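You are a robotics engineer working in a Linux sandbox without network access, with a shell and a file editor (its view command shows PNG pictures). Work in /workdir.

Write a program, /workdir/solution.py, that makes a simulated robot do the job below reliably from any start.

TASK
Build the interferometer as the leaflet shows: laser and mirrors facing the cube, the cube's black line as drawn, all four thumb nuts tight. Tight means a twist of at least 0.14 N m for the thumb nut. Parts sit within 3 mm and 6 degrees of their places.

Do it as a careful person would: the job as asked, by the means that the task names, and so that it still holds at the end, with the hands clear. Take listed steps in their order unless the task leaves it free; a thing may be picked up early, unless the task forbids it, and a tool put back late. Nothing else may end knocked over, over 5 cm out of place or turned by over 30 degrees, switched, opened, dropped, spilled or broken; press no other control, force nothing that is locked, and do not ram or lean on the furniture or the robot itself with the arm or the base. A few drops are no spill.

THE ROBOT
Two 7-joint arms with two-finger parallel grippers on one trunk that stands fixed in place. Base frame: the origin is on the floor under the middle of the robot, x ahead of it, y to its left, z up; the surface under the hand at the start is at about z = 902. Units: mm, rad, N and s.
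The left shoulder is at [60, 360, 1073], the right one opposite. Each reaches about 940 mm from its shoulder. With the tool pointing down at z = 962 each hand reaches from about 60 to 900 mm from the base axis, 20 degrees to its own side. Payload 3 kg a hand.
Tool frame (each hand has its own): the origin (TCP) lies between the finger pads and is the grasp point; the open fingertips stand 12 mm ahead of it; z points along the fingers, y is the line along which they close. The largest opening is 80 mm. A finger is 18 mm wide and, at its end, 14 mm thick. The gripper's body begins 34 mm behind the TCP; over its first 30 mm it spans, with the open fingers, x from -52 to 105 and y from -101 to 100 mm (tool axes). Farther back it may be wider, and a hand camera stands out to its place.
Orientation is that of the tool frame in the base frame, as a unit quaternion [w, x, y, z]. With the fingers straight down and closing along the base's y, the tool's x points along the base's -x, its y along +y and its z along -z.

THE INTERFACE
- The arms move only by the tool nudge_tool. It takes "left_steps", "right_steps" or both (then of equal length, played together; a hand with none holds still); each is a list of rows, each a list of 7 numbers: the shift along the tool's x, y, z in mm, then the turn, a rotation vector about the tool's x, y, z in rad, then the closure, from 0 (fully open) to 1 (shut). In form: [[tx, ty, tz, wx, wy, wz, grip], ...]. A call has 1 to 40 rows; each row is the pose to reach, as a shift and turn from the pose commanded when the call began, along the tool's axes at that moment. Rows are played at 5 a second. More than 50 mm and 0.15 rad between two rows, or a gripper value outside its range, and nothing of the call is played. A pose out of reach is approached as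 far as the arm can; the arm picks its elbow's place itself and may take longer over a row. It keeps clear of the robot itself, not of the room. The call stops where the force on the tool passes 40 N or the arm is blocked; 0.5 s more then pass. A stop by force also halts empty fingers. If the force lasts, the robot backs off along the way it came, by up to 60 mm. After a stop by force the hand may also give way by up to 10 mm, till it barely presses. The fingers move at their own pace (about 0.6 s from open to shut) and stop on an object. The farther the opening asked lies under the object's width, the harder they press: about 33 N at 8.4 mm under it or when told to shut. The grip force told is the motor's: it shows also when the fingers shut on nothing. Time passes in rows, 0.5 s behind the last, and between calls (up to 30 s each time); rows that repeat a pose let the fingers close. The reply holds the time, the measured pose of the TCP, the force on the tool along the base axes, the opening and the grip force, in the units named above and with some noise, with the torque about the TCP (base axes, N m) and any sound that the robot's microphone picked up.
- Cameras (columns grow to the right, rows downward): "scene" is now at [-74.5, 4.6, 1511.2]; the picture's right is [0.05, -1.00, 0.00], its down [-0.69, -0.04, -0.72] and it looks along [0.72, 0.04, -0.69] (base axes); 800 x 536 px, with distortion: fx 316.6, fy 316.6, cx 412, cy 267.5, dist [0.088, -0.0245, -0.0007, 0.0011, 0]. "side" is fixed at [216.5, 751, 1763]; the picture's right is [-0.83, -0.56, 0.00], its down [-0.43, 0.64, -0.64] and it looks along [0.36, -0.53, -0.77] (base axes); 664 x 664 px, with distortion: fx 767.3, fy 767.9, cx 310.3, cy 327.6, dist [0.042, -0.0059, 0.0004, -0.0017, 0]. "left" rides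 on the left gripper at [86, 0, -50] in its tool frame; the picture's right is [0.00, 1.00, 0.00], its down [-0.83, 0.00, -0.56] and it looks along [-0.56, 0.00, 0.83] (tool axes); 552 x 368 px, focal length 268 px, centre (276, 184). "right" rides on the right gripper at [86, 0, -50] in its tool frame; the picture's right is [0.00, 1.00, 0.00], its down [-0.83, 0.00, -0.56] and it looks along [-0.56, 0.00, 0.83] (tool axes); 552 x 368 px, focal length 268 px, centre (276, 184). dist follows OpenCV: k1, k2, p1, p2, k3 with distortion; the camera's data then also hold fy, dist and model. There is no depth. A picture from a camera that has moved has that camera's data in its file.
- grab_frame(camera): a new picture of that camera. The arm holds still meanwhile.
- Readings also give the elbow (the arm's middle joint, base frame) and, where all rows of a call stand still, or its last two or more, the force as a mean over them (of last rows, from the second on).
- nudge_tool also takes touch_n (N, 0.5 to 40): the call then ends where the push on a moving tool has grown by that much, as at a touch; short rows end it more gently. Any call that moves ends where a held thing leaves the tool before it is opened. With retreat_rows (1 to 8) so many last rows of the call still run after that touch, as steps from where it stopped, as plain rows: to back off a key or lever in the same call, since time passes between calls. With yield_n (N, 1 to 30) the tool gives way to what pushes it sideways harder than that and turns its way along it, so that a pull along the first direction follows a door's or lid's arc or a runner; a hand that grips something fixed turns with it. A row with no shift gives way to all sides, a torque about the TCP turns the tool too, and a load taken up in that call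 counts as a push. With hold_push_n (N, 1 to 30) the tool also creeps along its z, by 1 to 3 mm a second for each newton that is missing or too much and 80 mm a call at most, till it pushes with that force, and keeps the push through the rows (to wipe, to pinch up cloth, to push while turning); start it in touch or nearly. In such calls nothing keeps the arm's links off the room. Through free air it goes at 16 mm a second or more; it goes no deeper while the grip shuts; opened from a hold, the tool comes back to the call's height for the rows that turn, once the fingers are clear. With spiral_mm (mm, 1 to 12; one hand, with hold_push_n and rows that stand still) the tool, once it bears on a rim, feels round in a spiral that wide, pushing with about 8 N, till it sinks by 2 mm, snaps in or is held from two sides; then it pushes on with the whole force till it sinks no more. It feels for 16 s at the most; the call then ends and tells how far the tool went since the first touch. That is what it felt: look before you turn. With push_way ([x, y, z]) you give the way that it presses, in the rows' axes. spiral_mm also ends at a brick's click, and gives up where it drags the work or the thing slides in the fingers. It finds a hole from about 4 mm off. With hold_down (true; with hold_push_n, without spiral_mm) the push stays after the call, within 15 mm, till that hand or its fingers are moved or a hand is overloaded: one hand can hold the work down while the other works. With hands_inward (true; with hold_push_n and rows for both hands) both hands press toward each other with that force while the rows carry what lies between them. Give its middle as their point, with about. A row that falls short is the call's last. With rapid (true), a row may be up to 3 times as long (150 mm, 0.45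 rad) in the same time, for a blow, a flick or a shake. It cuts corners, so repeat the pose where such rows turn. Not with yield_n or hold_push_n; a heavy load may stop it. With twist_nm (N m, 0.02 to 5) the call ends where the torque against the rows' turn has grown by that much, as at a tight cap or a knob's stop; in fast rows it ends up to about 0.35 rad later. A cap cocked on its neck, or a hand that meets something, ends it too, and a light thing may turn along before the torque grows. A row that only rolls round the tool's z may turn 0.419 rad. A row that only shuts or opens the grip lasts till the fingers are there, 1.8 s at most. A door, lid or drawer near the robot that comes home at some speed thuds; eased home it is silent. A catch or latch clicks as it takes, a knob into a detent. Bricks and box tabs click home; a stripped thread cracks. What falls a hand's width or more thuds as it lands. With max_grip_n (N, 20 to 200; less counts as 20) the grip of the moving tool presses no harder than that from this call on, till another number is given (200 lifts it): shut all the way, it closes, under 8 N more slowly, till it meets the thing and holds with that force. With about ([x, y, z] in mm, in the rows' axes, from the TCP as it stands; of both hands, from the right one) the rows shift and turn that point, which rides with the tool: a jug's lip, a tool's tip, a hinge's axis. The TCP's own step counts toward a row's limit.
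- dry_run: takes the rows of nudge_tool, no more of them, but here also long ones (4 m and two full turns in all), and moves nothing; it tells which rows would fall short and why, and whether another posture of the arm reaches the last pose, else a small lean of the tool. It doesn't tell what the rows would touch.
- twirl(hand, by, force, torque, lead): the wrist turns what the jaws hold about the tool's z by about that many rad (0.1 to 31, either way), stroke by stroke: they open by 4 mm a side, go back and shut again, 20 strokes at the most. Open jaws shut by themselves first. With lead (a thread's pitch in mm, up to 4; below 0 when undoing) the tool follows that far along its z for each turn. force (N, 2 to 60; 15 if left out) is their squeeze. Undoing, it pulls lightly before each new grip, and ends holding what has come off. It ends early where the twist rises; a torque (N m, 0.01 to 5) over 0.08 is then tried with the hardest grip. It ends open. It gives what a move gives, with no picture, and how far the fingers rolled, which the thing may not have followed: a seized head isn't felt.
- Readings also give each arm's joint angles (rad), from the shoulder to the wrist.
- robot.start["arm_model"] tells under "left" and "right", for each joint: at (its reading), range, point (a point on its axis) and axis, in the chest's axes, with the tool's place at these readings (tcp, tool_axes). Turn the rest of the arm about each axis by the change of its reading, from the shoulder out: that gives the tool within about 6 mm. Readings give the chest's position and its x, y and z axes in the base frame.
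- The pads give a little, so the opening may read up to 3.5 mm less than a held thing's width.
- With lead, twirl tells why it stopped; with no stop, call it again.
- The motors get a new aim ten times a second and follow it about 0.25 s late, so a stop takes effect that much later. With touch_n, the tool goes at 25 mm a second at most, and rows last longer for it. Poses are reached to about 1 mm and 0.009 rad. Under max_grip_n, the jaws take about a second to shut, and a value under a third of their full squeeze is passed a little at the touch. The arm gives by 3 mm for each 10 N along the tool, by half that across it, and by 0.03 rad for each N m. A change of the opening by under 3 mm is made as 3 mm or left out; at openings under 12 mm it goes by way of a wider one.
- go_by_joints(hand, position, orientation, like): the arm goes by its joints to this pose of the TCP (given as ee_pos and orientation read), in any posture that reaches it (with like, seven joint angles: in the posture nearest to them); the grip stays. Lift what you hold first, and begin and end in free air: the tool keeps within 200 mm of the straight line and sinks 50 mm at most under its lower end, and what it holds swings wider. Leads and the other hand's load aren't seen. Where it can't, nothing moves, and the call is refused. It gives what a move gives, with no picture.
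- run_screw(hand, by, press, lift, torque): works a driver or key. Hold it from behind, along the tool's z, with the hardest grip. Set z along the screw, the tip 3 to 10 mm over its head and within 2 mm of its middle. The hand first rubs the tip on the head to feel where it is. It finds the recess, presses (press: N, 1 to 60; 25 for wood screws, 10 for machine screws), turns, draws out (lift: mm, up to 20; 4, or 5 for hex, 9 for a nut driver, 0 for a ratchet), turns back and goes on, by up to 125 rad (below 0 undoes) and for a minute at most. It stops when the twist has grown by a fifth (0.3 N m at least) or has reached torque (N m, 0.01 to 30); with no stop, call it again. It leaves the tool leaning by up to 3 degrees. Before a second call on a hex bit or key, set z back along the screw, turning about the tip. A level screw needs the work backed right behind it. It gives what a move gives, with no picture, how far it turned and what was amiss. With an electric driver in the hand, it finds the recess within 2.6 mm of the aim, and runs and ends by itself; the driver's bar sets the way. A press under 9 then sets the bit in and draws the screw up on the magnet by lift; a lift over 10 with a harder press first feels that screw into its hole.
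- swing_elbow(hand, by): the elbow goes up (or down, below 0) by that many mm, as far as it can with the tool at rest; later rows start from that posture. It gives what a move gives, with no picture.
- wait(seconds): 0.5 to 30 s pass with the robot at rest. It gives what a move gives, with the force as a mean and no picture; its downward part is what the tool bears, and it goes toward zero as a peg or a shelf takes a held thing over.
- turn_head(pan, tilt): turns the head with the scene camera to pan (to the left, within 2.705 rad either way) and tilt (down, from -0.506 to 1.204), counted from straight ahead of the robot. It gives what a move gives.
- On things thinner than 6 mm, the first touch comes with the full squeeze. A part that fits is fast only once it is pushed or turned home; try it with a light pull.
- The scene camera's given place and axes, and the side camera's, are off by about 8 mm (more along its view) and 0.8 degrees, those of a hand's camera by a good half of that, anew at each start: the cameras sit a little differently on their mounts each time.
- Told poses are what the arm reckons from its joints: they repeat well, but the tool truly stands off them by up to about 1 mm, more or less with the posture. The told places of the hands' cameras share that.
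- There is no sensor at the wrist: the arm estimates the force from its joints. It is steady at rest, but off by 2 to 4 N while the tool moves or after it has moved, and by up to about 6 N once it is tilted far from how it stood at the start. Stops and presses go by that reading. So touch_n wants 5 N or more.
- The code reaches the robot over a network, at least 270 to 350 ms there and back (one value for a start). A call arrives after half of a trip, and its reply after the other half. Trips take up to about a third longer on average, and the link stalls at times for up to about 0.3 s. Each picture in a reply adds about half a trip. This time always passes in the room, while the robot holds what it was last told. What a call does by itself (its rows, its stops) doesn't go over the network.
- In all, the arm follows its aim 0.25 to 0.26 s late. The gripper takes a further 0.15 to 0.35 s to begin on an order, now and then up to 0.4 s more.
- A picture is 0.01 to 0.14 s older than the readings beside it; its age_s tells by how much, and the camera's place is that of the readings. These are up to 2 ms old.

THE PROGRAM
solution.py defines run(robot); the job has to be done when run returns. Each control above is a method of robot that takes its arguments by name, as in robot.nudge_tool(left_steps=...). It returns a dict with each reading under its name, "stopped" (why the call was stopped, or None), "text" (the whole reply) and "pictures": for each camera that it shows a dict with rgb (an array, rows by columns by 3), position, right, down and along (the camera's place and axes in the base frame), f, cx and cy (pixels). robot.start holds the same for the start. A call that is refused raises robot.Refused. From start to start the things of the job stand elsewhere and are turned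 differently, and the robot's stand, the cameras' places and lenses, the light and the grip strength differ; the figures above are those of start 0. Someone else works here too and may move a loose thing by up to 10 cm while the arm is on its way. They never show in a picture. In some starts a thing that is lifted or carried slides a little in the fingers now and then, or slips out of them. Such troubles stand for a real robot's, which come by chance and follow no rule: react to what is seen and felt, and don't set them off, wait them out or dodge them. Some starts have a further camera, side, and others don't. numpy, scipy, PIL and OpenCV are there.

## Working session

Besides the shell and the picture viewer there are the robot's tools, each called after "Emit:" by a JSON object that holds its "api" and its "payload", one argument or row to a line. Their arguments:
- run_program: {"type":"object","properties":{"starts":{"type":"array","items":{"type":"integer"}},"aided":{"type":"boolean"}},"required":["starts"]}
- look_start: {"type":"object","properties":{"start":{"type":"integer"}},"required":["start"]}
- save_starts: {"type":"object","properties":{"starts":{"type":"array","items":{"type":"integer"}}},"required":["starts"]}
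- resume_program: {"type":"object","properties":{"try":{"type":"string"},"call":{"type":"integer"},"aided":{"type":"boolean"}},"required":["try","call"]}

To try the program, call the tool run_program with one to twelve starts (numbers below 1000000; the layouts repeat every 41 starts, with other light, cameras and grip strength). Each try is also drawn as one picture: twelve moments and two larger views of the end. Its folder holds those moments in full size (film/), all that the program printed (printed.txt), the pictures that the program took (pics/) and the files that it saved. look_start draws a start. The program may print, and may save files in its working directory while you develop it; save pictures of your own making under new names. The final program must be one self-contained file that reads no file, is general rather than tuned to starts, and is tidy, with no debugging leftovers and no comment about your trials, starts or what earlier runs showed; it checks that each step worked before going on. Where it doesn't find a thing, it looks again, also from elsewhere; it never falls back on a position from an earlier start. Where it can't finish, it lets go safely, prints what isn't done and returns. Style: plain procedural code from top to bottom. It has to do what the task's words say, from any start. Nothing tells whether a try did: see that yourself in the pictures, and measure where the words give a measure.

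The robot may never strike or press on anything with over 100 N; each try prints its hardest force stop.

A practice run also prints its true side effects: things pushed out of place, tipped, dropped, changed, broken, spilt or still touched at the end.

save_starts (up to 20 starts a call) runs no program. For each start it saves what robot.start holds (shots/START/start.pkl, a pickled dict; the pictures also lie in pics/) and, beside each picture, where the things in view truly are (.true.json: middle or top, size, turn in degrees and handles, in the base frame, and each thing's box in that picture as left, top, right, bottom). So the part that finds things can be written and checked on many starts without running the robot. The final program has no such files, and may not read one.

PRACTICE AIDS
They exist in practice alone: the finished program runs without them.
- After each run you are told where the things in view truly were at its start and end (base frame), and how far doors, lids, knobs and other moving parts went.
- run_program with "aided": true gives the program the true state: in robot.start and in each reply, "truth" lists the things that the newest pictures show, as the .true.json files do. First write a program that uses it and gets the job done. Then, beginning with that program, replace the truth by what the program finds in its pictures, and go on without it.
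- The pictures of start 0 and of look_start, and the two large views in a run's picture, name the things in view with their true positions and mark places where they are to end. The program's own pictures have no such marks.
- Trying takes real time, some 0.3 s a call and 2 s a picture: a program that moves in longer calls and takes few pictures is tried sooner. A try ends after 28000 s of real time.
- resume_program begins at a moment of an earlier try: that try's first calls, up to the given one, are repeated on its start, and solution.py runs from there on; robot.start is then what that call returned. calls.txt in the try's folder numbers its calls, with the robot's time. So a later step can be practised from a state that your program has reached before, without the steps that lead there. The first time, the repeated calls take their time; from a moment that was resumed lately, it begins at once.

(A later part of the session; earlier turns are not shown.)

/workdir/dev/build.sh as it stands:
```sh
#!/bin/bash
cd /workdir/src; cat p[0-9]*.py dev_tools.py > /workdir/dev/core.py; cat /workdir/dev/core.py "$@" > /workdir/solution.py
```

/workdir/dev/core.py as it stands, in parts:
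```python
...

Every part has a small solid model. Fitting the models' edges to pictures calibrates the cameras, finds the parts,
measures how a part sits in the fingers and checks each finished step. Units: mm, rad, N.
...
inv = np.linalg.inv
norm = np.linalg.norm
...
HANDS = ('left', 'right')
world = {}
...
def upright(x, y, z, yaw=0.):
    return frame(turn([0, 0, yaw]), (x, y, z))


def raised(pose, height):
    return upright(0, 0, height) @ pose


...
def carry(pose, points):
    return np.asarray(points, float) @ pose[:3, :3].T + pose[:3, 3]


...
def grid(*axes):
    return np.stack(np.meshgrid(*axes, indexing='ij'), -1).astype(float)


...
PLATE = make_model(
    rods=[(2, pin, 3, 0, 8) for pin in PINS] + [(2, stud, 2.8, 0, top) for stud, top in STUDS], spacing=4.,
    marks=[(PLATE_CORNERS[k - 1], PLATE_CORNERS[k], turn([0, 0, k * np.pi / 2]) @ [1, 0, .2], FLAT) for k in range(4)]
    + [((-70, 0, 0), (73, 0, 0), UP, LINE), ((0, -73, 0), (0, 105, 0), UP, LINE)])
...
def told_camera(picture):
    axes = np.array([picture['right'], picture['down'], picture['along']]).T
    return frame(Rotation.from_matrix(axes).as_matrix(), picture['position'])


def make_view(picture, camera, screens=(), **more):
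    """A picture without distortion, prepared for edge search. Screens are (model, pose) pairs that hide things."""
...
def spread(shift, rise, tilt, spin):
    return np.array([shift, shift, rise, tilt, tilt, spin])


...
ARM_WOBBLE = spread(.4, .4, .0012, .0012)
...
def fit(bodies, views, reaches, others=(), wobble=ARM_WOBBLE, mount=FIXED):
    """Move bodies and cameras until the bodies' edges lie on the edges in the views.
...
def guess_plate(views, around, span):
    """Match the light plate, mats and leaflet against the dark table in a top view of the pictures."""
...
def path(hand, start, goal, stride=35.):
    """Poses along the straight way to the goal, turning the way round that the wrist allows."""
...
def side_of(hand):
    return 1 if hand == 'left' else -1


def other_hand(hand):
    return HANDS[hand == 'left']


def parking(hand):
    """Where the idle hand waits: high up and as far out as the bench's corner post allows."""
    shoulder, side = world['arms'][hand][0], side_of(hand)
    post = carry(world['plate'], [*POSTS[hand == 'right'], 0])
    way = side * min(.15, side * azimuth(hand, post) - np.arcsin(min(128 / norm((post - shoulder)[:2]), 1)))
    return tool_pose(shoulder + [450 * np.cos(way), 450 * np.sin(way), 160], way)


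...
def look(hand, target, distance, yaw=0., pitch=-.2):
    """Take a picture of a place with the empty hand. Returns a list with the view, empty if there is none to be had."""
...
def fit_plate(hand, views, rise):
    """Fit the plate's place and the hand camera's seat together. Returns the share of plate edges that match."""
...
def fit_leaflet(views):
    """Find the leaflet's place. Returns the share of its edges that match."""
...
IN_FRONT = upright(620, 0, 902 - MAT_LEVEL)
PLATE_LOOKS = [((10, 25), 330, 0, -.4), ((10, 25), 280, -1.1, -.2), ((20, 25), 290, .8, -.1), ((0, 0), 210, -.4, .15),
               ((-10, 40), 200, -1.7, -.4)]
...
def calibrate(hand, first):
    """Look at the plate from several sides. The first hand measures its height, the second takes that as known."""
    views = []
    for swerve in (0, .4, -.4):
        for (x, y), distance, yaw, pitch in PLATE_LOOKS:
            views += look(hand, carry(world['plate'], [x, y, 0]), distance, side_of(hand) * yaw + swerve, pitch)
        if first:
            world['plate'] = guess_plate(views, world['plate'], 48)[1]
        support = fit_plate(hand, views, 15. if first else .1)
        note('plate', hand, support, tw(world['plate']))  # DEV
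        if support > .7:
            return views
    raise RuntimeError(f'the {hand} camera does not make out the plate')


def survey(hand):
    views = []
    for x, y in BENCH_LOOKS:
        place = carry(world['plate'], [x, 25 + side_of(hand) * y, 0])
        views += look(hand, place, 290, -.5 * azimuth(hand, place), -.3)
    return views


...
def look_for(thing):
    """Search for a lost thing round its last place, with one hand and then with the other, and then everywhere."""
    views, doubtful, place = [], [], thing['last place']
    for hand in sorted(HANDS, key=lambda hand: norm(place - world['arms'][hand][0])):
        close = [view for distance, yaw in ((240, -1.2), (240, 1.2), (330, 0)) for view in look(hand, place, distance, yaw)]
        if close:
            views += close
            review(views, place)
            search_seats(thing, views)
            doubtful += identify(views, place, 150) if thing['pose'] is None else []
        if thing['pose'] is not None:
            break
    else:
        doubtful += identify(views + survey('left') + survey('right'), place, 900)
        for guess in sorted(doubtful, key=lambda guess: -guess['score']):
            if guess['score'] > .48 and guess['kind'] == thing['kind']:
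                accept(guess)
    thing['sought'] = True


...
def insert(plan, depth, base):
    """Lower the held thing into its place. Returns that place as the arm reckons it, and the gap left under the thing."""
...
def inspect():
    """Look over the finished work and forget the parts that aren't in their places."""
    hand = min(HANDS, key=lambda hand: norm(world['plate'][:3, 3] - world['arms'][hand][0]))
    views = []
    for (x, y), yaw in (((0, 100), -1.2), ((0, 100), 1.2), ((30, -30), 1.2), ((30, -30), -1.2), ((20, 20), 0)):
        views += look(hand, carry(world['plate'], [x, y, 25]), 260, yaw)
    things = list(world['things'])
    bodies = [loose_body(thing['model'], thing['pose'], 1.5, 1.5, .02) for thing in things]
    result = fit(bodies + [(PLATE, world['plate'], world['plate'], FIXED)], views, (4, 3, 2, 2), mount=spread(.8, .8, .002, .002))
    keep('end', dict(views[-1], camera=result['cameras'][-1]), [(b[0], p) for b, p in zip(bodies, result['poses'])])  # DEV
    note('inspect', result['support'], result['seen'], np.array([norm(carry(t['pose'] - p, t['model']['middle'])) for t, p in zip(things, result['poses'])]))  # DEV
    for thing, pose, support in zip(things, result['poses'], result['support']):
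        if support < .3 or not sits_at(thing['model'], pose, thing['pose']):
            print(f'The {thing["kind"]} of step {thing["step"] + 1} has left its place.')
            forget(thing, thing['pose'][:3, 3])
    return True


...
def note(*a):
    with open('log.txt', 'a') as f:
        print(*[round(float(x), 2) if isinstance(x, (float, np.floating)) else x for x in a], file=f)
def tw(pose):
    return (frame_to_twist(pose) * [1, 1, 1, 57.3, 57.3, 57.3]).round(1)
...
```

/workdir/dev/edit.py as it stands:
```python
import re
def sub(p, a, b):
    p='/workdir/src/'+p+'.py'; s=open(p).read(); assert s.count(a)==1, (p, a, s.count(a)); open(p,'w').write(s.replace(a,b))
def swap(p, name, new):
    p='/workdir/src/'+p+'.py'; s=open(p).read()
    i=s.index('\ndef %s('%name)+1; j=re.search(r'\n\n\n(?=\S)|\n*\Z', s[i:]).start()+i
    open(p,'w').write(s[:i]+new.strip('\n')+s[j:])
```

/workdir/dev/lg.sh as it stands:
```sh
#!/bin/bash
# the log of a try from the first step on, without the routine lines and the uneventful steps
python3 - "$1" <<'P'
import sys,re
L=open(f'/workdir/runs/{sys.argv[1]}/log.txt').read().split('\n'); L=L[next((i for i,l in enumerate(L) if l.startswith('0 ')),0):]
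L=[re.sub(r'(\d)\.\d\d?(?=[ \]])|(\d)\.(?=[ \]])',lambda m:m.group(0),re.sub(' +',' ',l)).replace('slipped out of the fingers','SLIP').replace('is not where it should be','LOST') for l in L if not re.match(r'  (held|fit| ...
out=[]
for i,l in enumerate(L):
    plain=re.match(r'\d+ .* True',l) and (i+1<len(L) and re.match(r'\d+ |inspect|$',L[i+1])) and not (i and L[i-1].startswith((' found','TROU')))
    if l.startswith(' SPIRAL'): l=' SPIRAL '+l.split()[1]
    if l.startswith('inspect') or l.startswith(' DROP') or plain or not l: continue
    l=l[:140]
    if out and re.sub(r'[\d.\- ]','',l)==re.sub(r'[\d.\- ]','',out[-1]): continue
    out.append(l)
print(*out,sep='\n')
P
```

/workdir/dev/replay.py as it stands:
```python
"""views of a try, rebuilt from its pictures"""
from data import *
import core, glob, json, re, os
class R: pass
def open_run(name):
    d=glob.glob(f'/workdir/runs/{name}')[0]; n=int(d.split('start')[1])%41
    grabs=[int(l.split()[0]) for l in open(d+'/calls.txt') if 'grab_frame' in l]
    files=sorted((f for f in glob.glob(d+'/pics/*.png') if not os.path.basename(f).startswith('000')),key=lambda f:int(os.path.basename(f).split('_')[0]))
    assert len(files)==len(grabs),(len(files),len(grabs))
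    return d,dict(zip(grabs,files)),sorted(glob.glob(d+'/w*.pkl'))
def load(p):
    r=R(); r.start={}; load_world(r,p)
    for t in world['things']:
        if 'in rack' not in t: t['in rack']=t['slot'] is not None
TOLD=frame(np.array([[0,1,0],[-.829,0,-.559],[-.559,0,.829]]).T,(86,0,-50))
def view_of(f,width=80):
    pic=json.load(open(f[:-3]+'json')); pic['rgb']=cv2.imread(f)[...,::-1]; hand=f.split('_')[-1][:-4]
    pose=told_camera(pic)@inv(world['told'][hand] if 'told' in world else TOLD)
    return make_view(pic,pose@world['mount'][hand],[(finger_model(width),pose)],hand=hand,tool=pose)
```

View /workdir/v/a.png

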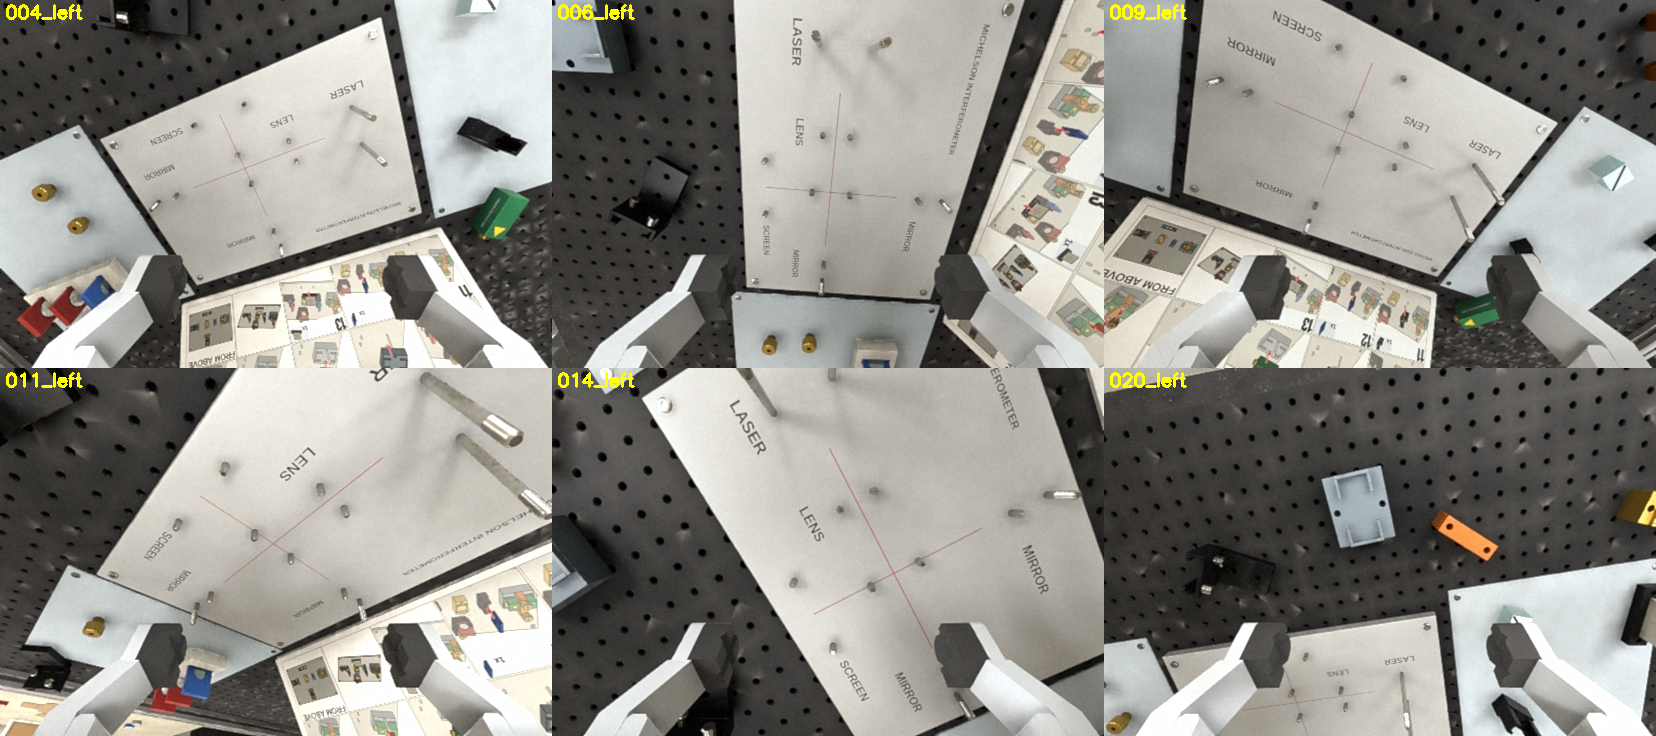

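```bash
cd /workdir; cat > dev/cal.py <<'E'
"""the calibration views of a try"""
from replay import *
def pic_of(f):
    p=json.load(open(f[:-3]+'json')); p['rgb']=cv2.imread(f)[...,::-1]; return p
def cal_views(name):
    d,files,ws=open_run(name); load(ws[0]); good={h:world['mount'][h] for h in HANDS}; plate=world['plate']
    world['mount']={h:TOLD.copy() for h in HANDS}; world['things']=[]; world['rack']=None
    fs=[f for c,f in sorted(files.items())]; hands=[fs[0].split('_')[-1][:-4]]; hands.append(other_hand(hands[0]))
    V={h:[view_of(f) for f in [f for f in fs if f.endswith(h+'.png')][:5]] for h in hands}
    p=pic_of(d+'/pics/000_scene.png'); world['plate']=guess_plate([make_view(p,told_camera(p))],IN_FRONT,260)[1]
    return hands,V,good,plate
def truth_plate(plate):
    return upright(round((plate[0,3]-585)/50)*50+585,round((plate[1,3]-13)/50)*50+13,912)
E
cat > dev/t26.py <<'E'
from cal import *
import time
for name in sys.argv[1:]:
    hands,V,good,plate=cal_views(name); T=truth_plate(plate); h=hands[0]
    print(name,'scene',tw(inv(T)@world['plate']))
    g=world['plate']=guess_plate(V[h],world['plate'],48)[1]; print(' guess',tw(inv(T)@g))
    for k in range(4):
        t0=time.time(); s=fit_plate(h,V[h],15.); print('  pass',k,round(s,2),tw(inv(T)@world['plate']),tw(inv(TOLD)@world['mount'][h]),round(time.time()-t0,1))
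E
cd /tmp/w; python3 /workdir/dev/t26.py 025_start27 025_start29 023_start14 022_start6 024_start16
```

```text
025_start27 scene [-13.  21.   0.   0.   0.   0.]
 guess [-1.  1.  0.  0.  0.  0.]
  pass 0 0.95 [ 1.3 -1.   2.4 -0.  -0.   0.2] [-4.   3.9 -6.8 -0.4  0.2 -0.2] 0.4
  pass 1 0.95 [ 1.4 -0.9  2.4 -0.  -0.   0.2] [-4.1  3.9 -6.9 -0.4  0.2 -0.2] 0.4
  pass 2 0.95 [ 1.4 -0.9  2.4 -0.  -0.   0.2] [-4.1  3.9 -6.9 -0.4  0.2 -0.2] 0.4
  pass 3 0.95 [ 1.4 -0.9  2.4 -0.  -0.   0.2] [-4.1  3.9 -6.9 -0.4  0.2 -0.2] 0.4
025_start29 scene [-11.   7.   0.   0.   0.   0.]
 guess [ 1. -1.  0.  0.  0.  0.]
  pass 0 0.97 [-1.8 -0.3  0.4  0.   0.2 -0.1] [ -0.4  -2.  -13.1  -0.    0.1   0.1] 0.4
  pass 1 0.98 [-1.8 -0.3  0.6  0.   0.2 -0.1] [ -0.4  -2.  -13.2  -0.    0.1   0.1] 0.4
  pass 2 0.98 [-1.8 -0.3  0.6  0.   0.2 -0.1] [ -0.4  -2.  -13.2  -0.    0.1   0.1] 0.4
  pass 3 0.98 [-1.8 -0.3  0.6  0.   0.2 -0.1] [ -0.4  -2.  -13.2  -0.    0.1   0.1] 0.4
023_start14 scene [23. -1.  0.  0.  0.  0.]
 guess [-8.9  3.8  0.   0.   0.  -1.5]
  pass 0 0.89 [ 0.3  0.5 -0.6 -0.1 -0.  -0. ] [-0.7 -0.3  3.7 -0.3 -0.2 -0.2] 0.4
  pass 1 0.88 [ 0.4  0.5 -0.7 -0.1 -0.   0. ] [-0.8 -0.4  3.8 -0.3 -0.2 -0.2] 0.4
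  pass 2 0.88 [ 0.4  0.5 -0.7 -0.1 -0.   0. ] [-0.8 -0.4  3.8 -0.3 -0.2 -0.2] 0.4
  pass 3 0.88 [ 0.4  0.5 -0.7 -0.1 -0.   0. ] [-0.8 -0.4  3.8 -0.3 -0.2 -0.3] 0.4
022_start6 scene [11. -7.  0.  0.  0.  0.]
 guess [-4.9 -2.6  0.   0.   0.  -1.5]
  pass 0 0.96 [-0.4  0.5 -0.8  0.  -0.1  0.1] [ 3.5  0.7 -4.  -0.6  0.1 -0.2] 0.4
  pass 1 0.97 [-0.4  0.5 -0.8  0.  -0.1  0.2] [ 3.4  0.8 -3.9 -0.6  0.1 -0.3] 0.4
  pass 2 0.97 [-0.4  0.5 -0.8  0.  -0.1  0.3] [ 3.4  0.8 -3.9 -0.6  0.1 -0.3] 0.4
  pass 3 0.97 [-0.4  0.5 -0.8  0.  -0.1  0.3] [ 3.4  0.8 -3.9 -0.6  0.1 -0.3] 0.4
024_start16 scene [-9.  3.  0.  0.  0.  0.]
 guess [-1. -1.  0.  0.  0.  0.]
  pass 0 0.95 [-0.1  0.7  1.4 -0.  -0.  -0.3] [ 0.1  2.2  1.5 -0.4  0.3  0.3] 0.4
  pass 1 0.95 [-0.1  0.7  1.4 -0.  -0.  -0.3] [ 0.1  2.2  1.5 -0.4  0.3  0.4] 0.4
  pass 2 0.95 [-0.1  0.7  1.4 -0.  -0.  -0.3] [ 0.1  2.2  1.5 -0.4  0.3  0.4] 0.4
  pass 3 0.95 [-0.1  0.7  1.4 -0.  -0.  -0.3] [ 0.1  2.2  1.5 -0.4  0.3  0.4] 0.4
```

```bash
cd /workdir; cat > dev/t27.py <<'E'
from cal import *
import time
rng=np.random.default_rng(0)
for name in sys.argv[1:]:
    hands,V,good,plate=cal_views(name); T=truth_plate(plate)
    print(name,'live',{h:tw(inv(TOLD)@good[h]) for h in hands})
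    for h in hands:
        out=[]
        for k in range(14):
            world['plate']=T@upright(*rng.normal(0,6,2),0,rng.normal(0,.03)); world['mount'][h]=TOLD.copy()
            for v in V[h]: v['camera']=v['tool']@TOLD
            r=fit([(PLATE, world['plate'], world['plate'], spread(20, 15, .004, .05))], V[h], (16, 12, 8, 5, 3, 2, 2),wobble=ARM_WOBBLE / 2, mount=spread(7, 7, .008, .008))
            out.append((round(r['support'][0],2),round(r['poses'][0][2,3]-912,1)))
        print('  ',h,*['%.2f/%.1f'%o for o in sorted(out)],flush=True)
E
cd /tmp/w; python3 /workdir/dev/t27.py 025_start27 025_start29 023_start14 022_start6 024_start16 024_start18
```

```text
025_start27 live {'left': array([-4.5,  0.2,  3.9, -0.6,  0.5, -1. ]), 'right': array([  1.8, -10. ,   4.2,  -0.1,  -0.3,  -0.1])}
   left 0.69/-0.5 0.83/-9.2 0.85/7.7 0.85/7.7 0.95/2.4 0.95/2.4 0.95/2.4 0.95/2.4 0.95/2.4 0.95/2.4 0.95/2.4 0.95/2.4 0.95/2.4 0.95/2.4
   right 0.54/-1.8 0.96/0.4 0.96/0.4 0.96/0.4 0.96/0.4 0.96/0.4 0.96/0.4 0.96/0.4 0.96/0.4 0.96/0.4 0.96/0.4 0.96/0.4 0.96/0.4 0.96/0.4
025_start29 live {'left': array([ -0.5,  -1.7, -12.2,  -0.2,   0.1,   0.1]), 'right': array([-0.8,  1.6, -5.4, -0.2,  0.1,  0.1])}
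   left 0.86/-9.3 0.86/-8.2 0.87/-10.3 0.87/-6.2 0.87/-6.2 0.88/-10.2 0.90/-2.7 0.93/-0.4 0.97/0.4 0.98/0.5 0.98/0.5 0.98/0.5 0.98/0.5 0.98/0.5
   right 0.95/0.1 0.95/0.1 0.95/0.1 0.95/0.1 0.95/0.1 0.95/0.2 0.95/0.2 0.95/0.2 0.95/0.2 0.95/0.2 0.95/0.2 0.95/0.2 0.95/0.2 0.95/0.2
023_start14 live {'right': array([-0.4, -0.8,  3.8, -0.6, -0.4,  0.1]), 'left': array([ 2.1, -4.7,  0.4, -0.4,  0.1, -0. ])}
   right 0.88/-0.6 0.89/-0.6 0.89/-0.6 0.89/-0.6 0.89/-0.6 0.89/-0.6 0.89/-0.6 0.89/-0.6 0.89/-0.6 0.89/-0.6 0.89/-0.6 0.89/-0.6 0.89/-0.6 0.89/-0.6
   left 0.41/5.1 0.95/0.5 0.95/0.5 0.95/0.5 0.95/0.5 0.95/0.5 0.95/0.5 0.95/0.5 0.95/0.5 0.95/0.6 0.95/0.6 0.95/0.6 0.95/0.6 0.95/0.6
022_start6 live {'right': array([ 3.3,  0.2, -3.9, -0.8,  0.1, -0.1]), 'left': array([ 1.1, -0.1,  0.7, -0.2, -0.6, -0.4])}
   right 0.47/7.8 0.96/-0.8 0.96/-0.8 0.96/-0.8 0.97/-0.9 0.97/-0.9 0.97/-0.9 0.97/-0.9 0.97/-0.8 0.97/-0.8 0.97/-0.8 0.97/-0.8 0.97/-0.8 0.97/-0.8
   left 0.36/1.3 0.98/-0.0 0.98/-0.0 0.98/-0.0 0.98/-0.0 0.98/-0.0 0.98/-0.0 0.98/-0.0 0.98/-0.0 0.98/-0.0 0.98/-0.0 0.98/-0.0 0.98/-0.0 0.98/-0.0
024_start16 live {'right': array([ 0.4,  2.6,  0.6, -0.6,  0.2,  0.4]), 'left': array([-3.6, -3.5, -5.5, -0.5, -0.1, -0.2])}
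   right 0.95/1.4 0.95/1.4 0.95/1.4 0.95/1.4 0.95/1.4 0.95/1.4 0.95/1.4 0.95/1.4 0.95/1.4 0.95/1.4 0.95/1.4 0.95/1.4 0.95/1.4 0.95/1.4
   left 0.97/0.3 0.97/0.3 0.97/0.3 0.97/0.3 0.97/0.3 0.97/0.3 0.97/0.3 0.97/0.3 0.97/0.3 0.97/0.3 0.97/0.3 0.97/0.3 0.97/0.3 0.97/0.3
024_start18 live {'right': array([ 1.9, -2.9,  5.8, -0.7,  0.2,  0.2]), 'left': array([-0.4,  1.2,  6.3, -0. , -0.1, -0.1])}
   right 0.98/1.1 0.98/1.1 0.98/1.1 0.98/1.1 0.98/1.1 0.98/1.1 0.98/1.1 0.98/1.1 0.98/1.1 0.98/1.1 0.98/1.1 0.98/1.1 0.98/1.1 0.98/1.1
   left 0.59/-5.3 0.90/-0.1 0.90/-0.1 0.90/-0.1 0.90/-0.1 0.90/-0.1 0.90/-0.1 0.90/-0.1 0.90/-0.1 0.90/-0.1 0.90/-0.1 0.90/-0.1 0.90/-0.1 0.90/-0.1
```

```bash
cd /workdir; python3 - <<'P'
import sys; sys.path.insert(0,'/workdir/dev')
from edit import *
swap('p7','fit_plate','''
def fit_plate(hand, views, guesses, rise):
    """Fit the plate's place and the hand camera's seat together, starting from each of the guessed plate poses.

    The best fit is kept if it is good. Returns the share of plate edges that it matches.
    """
    results = [fit([(PLATE, pose, pose, spread(20, rise, .004, .05))], views, (16, 12, 8, 5, 3, 2, 2),
                   wobble=ARM_WOBBLE / 2, mount=spread(7, 7, .008, .008)) for pose in guesses]
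    best = max(results, key=lambda result: result['support'][0])
    note('plate', hand, best['support'][0], tw(best['poses'][0]), np.array(sorted(r['support'][0] for r in results)))  # DEV
    if best['support'][0] > .7:
        world['plate'] = best['poses'][0]
        world['mount'][hand] = world['mount'][hand] @ best['mount']
        for view in views:
            view['camera'] = view['tool'] @ world['mount'][hand]
    return best['support'][0]
''')
swap('p8','calibrate','''
def calibrate(hand):
    """Look at the plate from several sides, and from more if it isn't made out well. Returns the views."""
    views = []
    for swerve, enough in ((0, .87), (.4, .8), (-.4, .7)):
        for (x, y), distance, yaw, pitch in PLATE_LOOKS:
            views += look(hand, carry(world['plate'], [x, y, 0]), distance, side_of(hand) * yaw + swerve, pitch)
        rough = guess_plate(views, world['plate'], 48)[1]
        offsets = grid([-6, 0, 6], [-6, 0, 6], [-6, 0, 6]).reshape(-1, 3)[1::2]
        if fit_plate(hand, views, [rough @ upright(*offset) for offset in offsets], 10.) > enough:
            return views
    raise RuntimeError(f'the {hand} camera does not make out the plate')
''')
sub('p8','''    views = []
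    hands = sorted(HANDS, key=lambda hand: norm(world['plate'][:3, 3] - world['arms'][hand][0]))
    for hand in hands:
        views += calibrate(hand, hand == hands[0]) + survey(hand)
    fit_leaflet(views)
''','''    close, heights, views = {}, [], []
    for hand in nearest_hands(world['plate'][:3, 3]):
        close[hand] = calibrate(hand)
        heights.append(world['plate'][2, 3])
        views += close[hand] + survey(hand)
    if np.ptp(heights) > 6:
        raise RuntimeError('the two cameras disagree on the height of the plate')
    for hand in close:
        fit_plate(hand, close[hand], [raised(world['plate'], np.mean(heights) - world['plate'][2, 3])], .1)
    for view in views:
        view['camera'] = view['tool'] @ world['mount'][view['hand']]
    fit_leaflet(views)
''')
sub('p8',"for hand in sorted(HANDS, key=lambda hand: norm(place - world['arms'][hand][0])):","for hand in nearest_hands(place):")
sub('p8',"hand = min(HANDS, key=lambda hand: norm(world['plate'][:3, 3] - world['arms'][hand][0]))","hand = nearest_hands(world['plate'][:3, 3])[0]")
sub('p4','''def parking(hand):''','''def nearest_hands(place):
    return sorted(HANDS, key=lambda hand: norm(place - world['arms'][hand][0]))


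def parking(hand):''')
P
dev/build.sh
cat > dev/t28.py <<'E'
"""the calibration replayed from disturbed first guesses"""
from cal import *
import core,time
core.note=lambda *a:None
rng=np.random.default_rng(0)
for name in sys.argv[1:]:
    hands,V,good,plate=cal_views(name); T=truth_plate(plate); line=[]
    for k in range(2):
        H=[];S=[]
        for h in hands:
            world['mount'][h]=TOLD.copy()
            for v in V[h]: v['camera']=v['tool']@TOLD
            rough=guess_plate(V[h],T@upright(*rng.normal(0,12,2),0,rng.normal(0,.02)),48)[1]
            offsets = grid([-6, 0, 6], [-6, 0, 6], [-6, 0, 6]).reshape(-1, 3)[1::2]
            S.append(fit_plate(h,V[h],[rough@upright(*o) for o in offsets],10.)); H.append(world['plate'][2,3]-912)
        for h in hands: S.append(fit_plate(h,V[h],[raised(world['plate'],912+np.mean(H)-world['plate'][2,3])],.1))
        line.append(f'{np.array(S)} {np.array(H).round(1)} {tw(inv(T)@world["plate"])[[0,1,2,5]]}')
    print(name,*line,sep=' | ',flush=True)
E
cd /tmp/w; R=$(cd /workdir/runs; ls -d 024_* 025_* 023_start14 022_start6); A=$(echo $R | tr ' ' '\n' | awk 'NR%2==0'); B=$(echo $R | tr ' ' '\n' | awk 'NR%2==1'); (OMP_NUM_THREADS=1 python3 /workdir/dev/t28.py $A > a.txt 2>&1 &  OMP_NUM_THREADS=1 python3 /workdir/dev/t28.py $B > b.txt 2>&1; wait); cat a.txt b.txt | sed 's/  */ /g'
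```

```text
023_start14 | [0.89 0.95 0.88 0.95] [-0.6 0.5] [-0.9 -1.1 -0. -0.4] | [0.89 0.95 0.88 0.95] [-0.6 0.5] [-0.9 -1.1 -0. -0.4]
024_start10 | [0.99 0.97 0.99 0.97] [-0.8 0.4] [ 0.7 0.7 -0.2 0.1] | [0.99 0.97 0.99 0.97] [-0.8 0.4] [ 0.7 0.7 -0.2 0.1]
024_start12 | [0.96 0.95 0.96 0.95] [0.8 0.3] [-1. 0.5 0.5 -0.2] | [0.96 0.95 0.96 0.95] [0.8 0.3] [-1. 0.5 0.5 -0.2]
024_start15 | [0.97 0.97 0.96 0.97] [ 0.9 -0.8] [-1. -0.7 0. 0.1] | [0.97 0.97 0.96 0.97] [ 0.9 -0.8] [-1. -0.7 0. 0.1]
024_start17 | [0.94 0.97 0.94 0.97] [0.2 0.2] [-0.8 -0.9 0.2 0.1] | [0.94 0.97 0.94 0.97] [0.2 0.2] [-0.8 -0.9 0.2 0.1]
024_start23 | [0.95 0.92 0.95 0.92] [1.3 0.7] [-0.8 0.3 1. 0.2] | [0.95 0.92 0.95 0.92] [1.3 0.7] [-0.8 0.3 1. 0.2]
024_start9 | [0.96 0.94 0.96 0.93] [0.6 1.4] [ 1.3 -1.4 1. -0.2] | [0.96 0.94 0.96 0.94] [0.6 1.5] [ 1.3 -1.4 1. -0.2]
025_start20 | [0.98 0.98 0.98 0.98] [0.3 0. ] [ 0.4 1.2 0.1 -0. ] | [0.98 0.98 0.98 0.98] [0.3 0.1] [ 0.4 1.2 0.2 -0. ]
025_start22 | [0.95 0.93 0.95 0.93] [ 1.4 -0.4] [-1.5 -0.4 0.5 0.2] | [0.95 0.93 0.95 0.93] [ 1.4 -0.4] [-1.5 -0.4 0.5 0.2]
025_start25 | [0.96 0.97 0.94 0.97] [0.6 1.2] [-0.5 0.5 0.9 0.2] | [0.96 0.97 0.94 0.97] [0.6 1.2] [-0.5 0.5 0.9 0.2]
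025_start27 | [0.95 0.96 0.96 0.96] [2.4 0.4] [-0.6 0.4 1.4 0.1] | [0.95 0.96 0.96 0.96] [2.4 0.4] [-0.6 0.4 1.4 0.1]
025_start41 | [0.97 0.89 0.97 0.89] [0. 0.4] [ 0.6 -0.3 0.2 -0.3] | [0.97 0.89 0.97 0.89] [0. 0.4] [ 0.6 -0.3 0.2 -0.3]
025_start44 | [0.97 0.97 0.97 0.97] [0.6 0.1] [-0.8 -0.7 0.4 0.3] | [0.97 0.97 0.97 0.97] [0.6 0. ] [-0.8 -0.7 0.3 0.3]
022_start6 | [0.97 0.98 0.97 0.98] [-0.8 -0. ] [ 1.2 0.5 -0.4 0. ] | [0.97 0.98 0.97 0.98] [-0.9 -0.1] [ 1.2 0.5 -0.5 0. ]
024_start1 | [0.98 0.96 0.98 0.96] [-0.6 0.5] [ 0.3 0.6 -0.1 0.1] | [0.98 0.96 0.98 0.96] [-0.6 0.5] [ 0.3 0.6 -0. 0.1]
024_start11 | [0.97 0.95 0.97 0.95] [0.8 0.4] [-0.2 0.5 0.6 0.1] | [0.97 0.95 0.97 0.95] [0.8 0.4] [-0.2 0.5 0.6 0.1]
024_start13 | [0.96 0.93 0.96 0.93] [0.2 1.9] [-1.6 0. 1. 0.2] | [0.96 0.93 0.96 0.93] [0.2 1.9] [-1.6 0. 1. 0.2]
024_start16 | [0.95 0.97 0.95 0.97] [1.4 0.3] [ 0.3 -1.9 0.9 -0.1] | [0.95 0.97 0.95 0.97] [1.4 0.3] [ 0.3 -1.9 0.9 -0.1]
024_start18 | [0.98 0.9 0.98 0.9 ] [ 1. -0.] [-0.9 0.8 0.5 0.1] | [0.98 0.9 0.98 0.9 ] [ 1. -0.1] [-0.9 0.8 0.5 0.1]
024_start7 | [0.97 0.95 0.97 0.95] [ 1. -0.] [-0.4 0.4 0.5 0.3] | [0.97 0.95 0.97 0.95] [ 1.1 -0. ] [-0.4 0.4 0.5 0.3]
025_start19 | [0.98 0.96 0.97 0.96] [0.4 2. ] [-0.8 -1.2 1.2 0.3] | [0.98 0.96 0.97 0.96] [0.4 2. ] [-0.8 -1.2 1.2 0.3]
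025_start21 | [0.97 0.95 0.97 0.95] [-0.1 0.1] [-0.1 -1. 0. 0.1] | [0.97 0.95 0.97 0.95] [-0.1 0.2] [-0.1 -1. 0.1 0.1]
025_start24 | [0.97 0.93 0.97 0.93] [0.2 0.7] [-0.5 0.7 0.5 -0.2] | [0.97 0.93 0.97 0.93] [0.2 0.7] [-0.5 0.7 0.5 -0.2]
025_start26 | [0.98 0.96 0.98 0.96] [1.9 0.7] [-1.1 -1.1 1.3 0. ] | [0.98 0.96 0.98 0.96] [1.9 0.7] [-1.1 -1.1 1.3 0. ]
025_start29 | [0.98 0.95 0.98 0.95] [0.5 0.2] [-0.2 -0.5 0.4 0.1] | [0.98 0.95 0.98 0.95] [0.5 0.2] [-0.2 -0.5 0.4 0.1]
025_start43 | [0.98 0.92 0.98 0.92] [-0.4 0.4] [-1.2 -0.1 0. -0.2] | [0.98 0.92 0.98 0.92] [-0.4 0.4] [-1.2 -0.1 0. -0.2]
```

```bash
cd /workdir; dev/lg.sh 025_start41; grep -n "stops so far\|passed its limit" runs/025_start41/log.txt | cut -c1-200
```

```text
1 cell mount left True 0.7 48.0 [-28.75 0. 22.75] tilts [0. 0.] 
TROUBLE (1,): the cell mount LOST 89 [-153. -110.4 85.4] [ -79.6 -389.8 321.2]
 found cell mount 0.87 [-203.8 -55.5 -12.7 0.5 -0.1 -157.6]
1 cell mount left True 0.69 48.0 [-28.75 0. 22.75] tilts [0. 0.] 
2 thumb nut right True 0.59 22.0 [-3. 0. 18.] tilts [1. 0.] 
 SPIRAL 15.13
stopped in row 2 (right hand): it sank and bears again, or is held from two sides; the commanded pose is now the measured one [-1.46 -0.53 1
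3 thumb nut right True 0.58 22.0 [-3. 0. 18.] tilts [1. 0.] 
 twirl None 34.2 [-0.2 1.5 0.2 -0.1 -0. 28.8] 
TROUBLE (3,): the nut is not tight yet 335 [ -2. -127.6 91.6] [ -79.1 -390.4 320. ]
 twirl None 33.0 [-0.3 0.3 -0.2 -0.1 0.2 28.9] 
6 prism table left True 2.12 33.0 [ 0. -26.83 18.38] tilts [37. 37.] 
TROUBLE (6,): the prism table SLIP 438 [-51.6 40.4 75.7] [ -79.8 -391.4 318.4]
 at seat 0.12 False [ 0.4 -0.8 1.6 0.6 0.1 91.6]
 found prism table 0.78 [-19.6 40. 14.5 78.6 -60.8 79.9]
6 prism table right False 2.95 54.0 [-6.61 0. 13.11] tilts [9. 7.] 
TROUBLE (6,): the prism table SLIP 460 [-79.8 464.2 320. ] [-68. -5.7 63.2]
 at seat 0.1 False [-0.4 -0.2 0.3 -0.1 0.1 90.2]
 found prism table 0.93 [-53.9 30.1 15.8 81.3 -60.7 80.8]
6 prism table left False 2.97 54.0 [-7.8 0. 13.5] tilts [0. 0.] 
6 prism table right True 2.39 54.0 [16.88 0. 21.08] tilts [36. 53.] 
 SPIRAL 6.44
stops so far: 1, the hardest at 40 N
stopped in row 2 (right hand): the force on the tool passed its limit at 40 N (the readings are from after the stop); the commanded pose is 
TROUBLE (6,): the right hand did not arrive (stopped in row 1 (right hand): the force on the tool passed its limit at 40 N (the readings are
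6 prism table right True 2.2 33.0 [ 0. -26.83 18.38] tilts [39. 37.] 
8 laser riser left True 0.83 59.0 [34. 0. 16.] tilts [2. 0.] 
 SLID 82 0.85 [-0.1 -0.1 0.6 -0.2 -2.3 -0.1]
 SPIRAL 30.33
stops so far: 3, the hardest at 40 N [-3.76 0.56 31.45] [ 2.4 0.9 -1.2 -0. 0.2 -0.8]
11 thumb nut right True 0.71 22.0 [-3. 0. 18.] tilts [1. 0.] 
 SLID 98 0.74 [-1.4 -0. 0.9 0. -0.3 -0. ]
14 lens cell right True 0.44 9.0 [ 0. 0. 43.] tilts [1. 0.] 
 SPIRAL 25.12
stops so far: 3, the hardest at 40 N
stopped in row 2 (right hand): it sank and bears again, or is held from two sides; the commanded pose is now the measured one [ 1.59 -0.66 2
133:  SPIRAL 6.44 stopped in row 2 (right hand): the force on the tool passed its limit at 40 N (the readings are from after the stop); the commanded pose is now the measured one 6]
134:stops so far: 1, the hardest at 40 N
135:stopped in row 2 (right hand): the force on the tool passed its limit at 40 N (the readings are from after the stop); the commanded pose is now the measured one [ 0.5   0.4  -0.65] [-0.2  0.4  7.1
138:TROUBLE (6,): the right hand did not arrive (stopped in row 1 (right hand): the force on the tool passed its limit at 40 N (the readings are from after the stop); the commanded pose is now the mea
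178:stops so far: 3, the hardest at 40 N [-3.76  0.56 31.45] [ 2.4  0.9 -1.2 -0.   0.2 -0.8]
255:stops so far: 3, the hardest at 40 N
```

```bash
cd /workdir; ls; wc -l src/*.py; cat dev/build.sh dev/final.sh; ls tries 2>/dev/null | tail -30
```

```text
dev
pics
runs
shots
solution.py
src
start0
v
    35 src/dev_tools.py
   186 src/p1.py
   116 src/p2.py
   179 src/p3.py
   210 src/p4.py
   196 src/p5.py
   214 src/p6.py
   360 src/p7.py
   494 src/p8.py
    25 src/tail_collect.py
    47 src/tail_exp.py
     1 src/tail_stress.py
  2063 total
#!/bin/bash
cd /workdir/src; cat p[0-9]*.py dev_tools.py > /workdir/dev/core.py; cat /workdir/dev/core.py "$@" > /workdir/solution.py
#!/bin/bash
# the tidy build: no development lines
cd /workdir/src; cat p[0-9]*.py | grep -v '# DEV$' > "${1:-/workdir/solution.py}"
```

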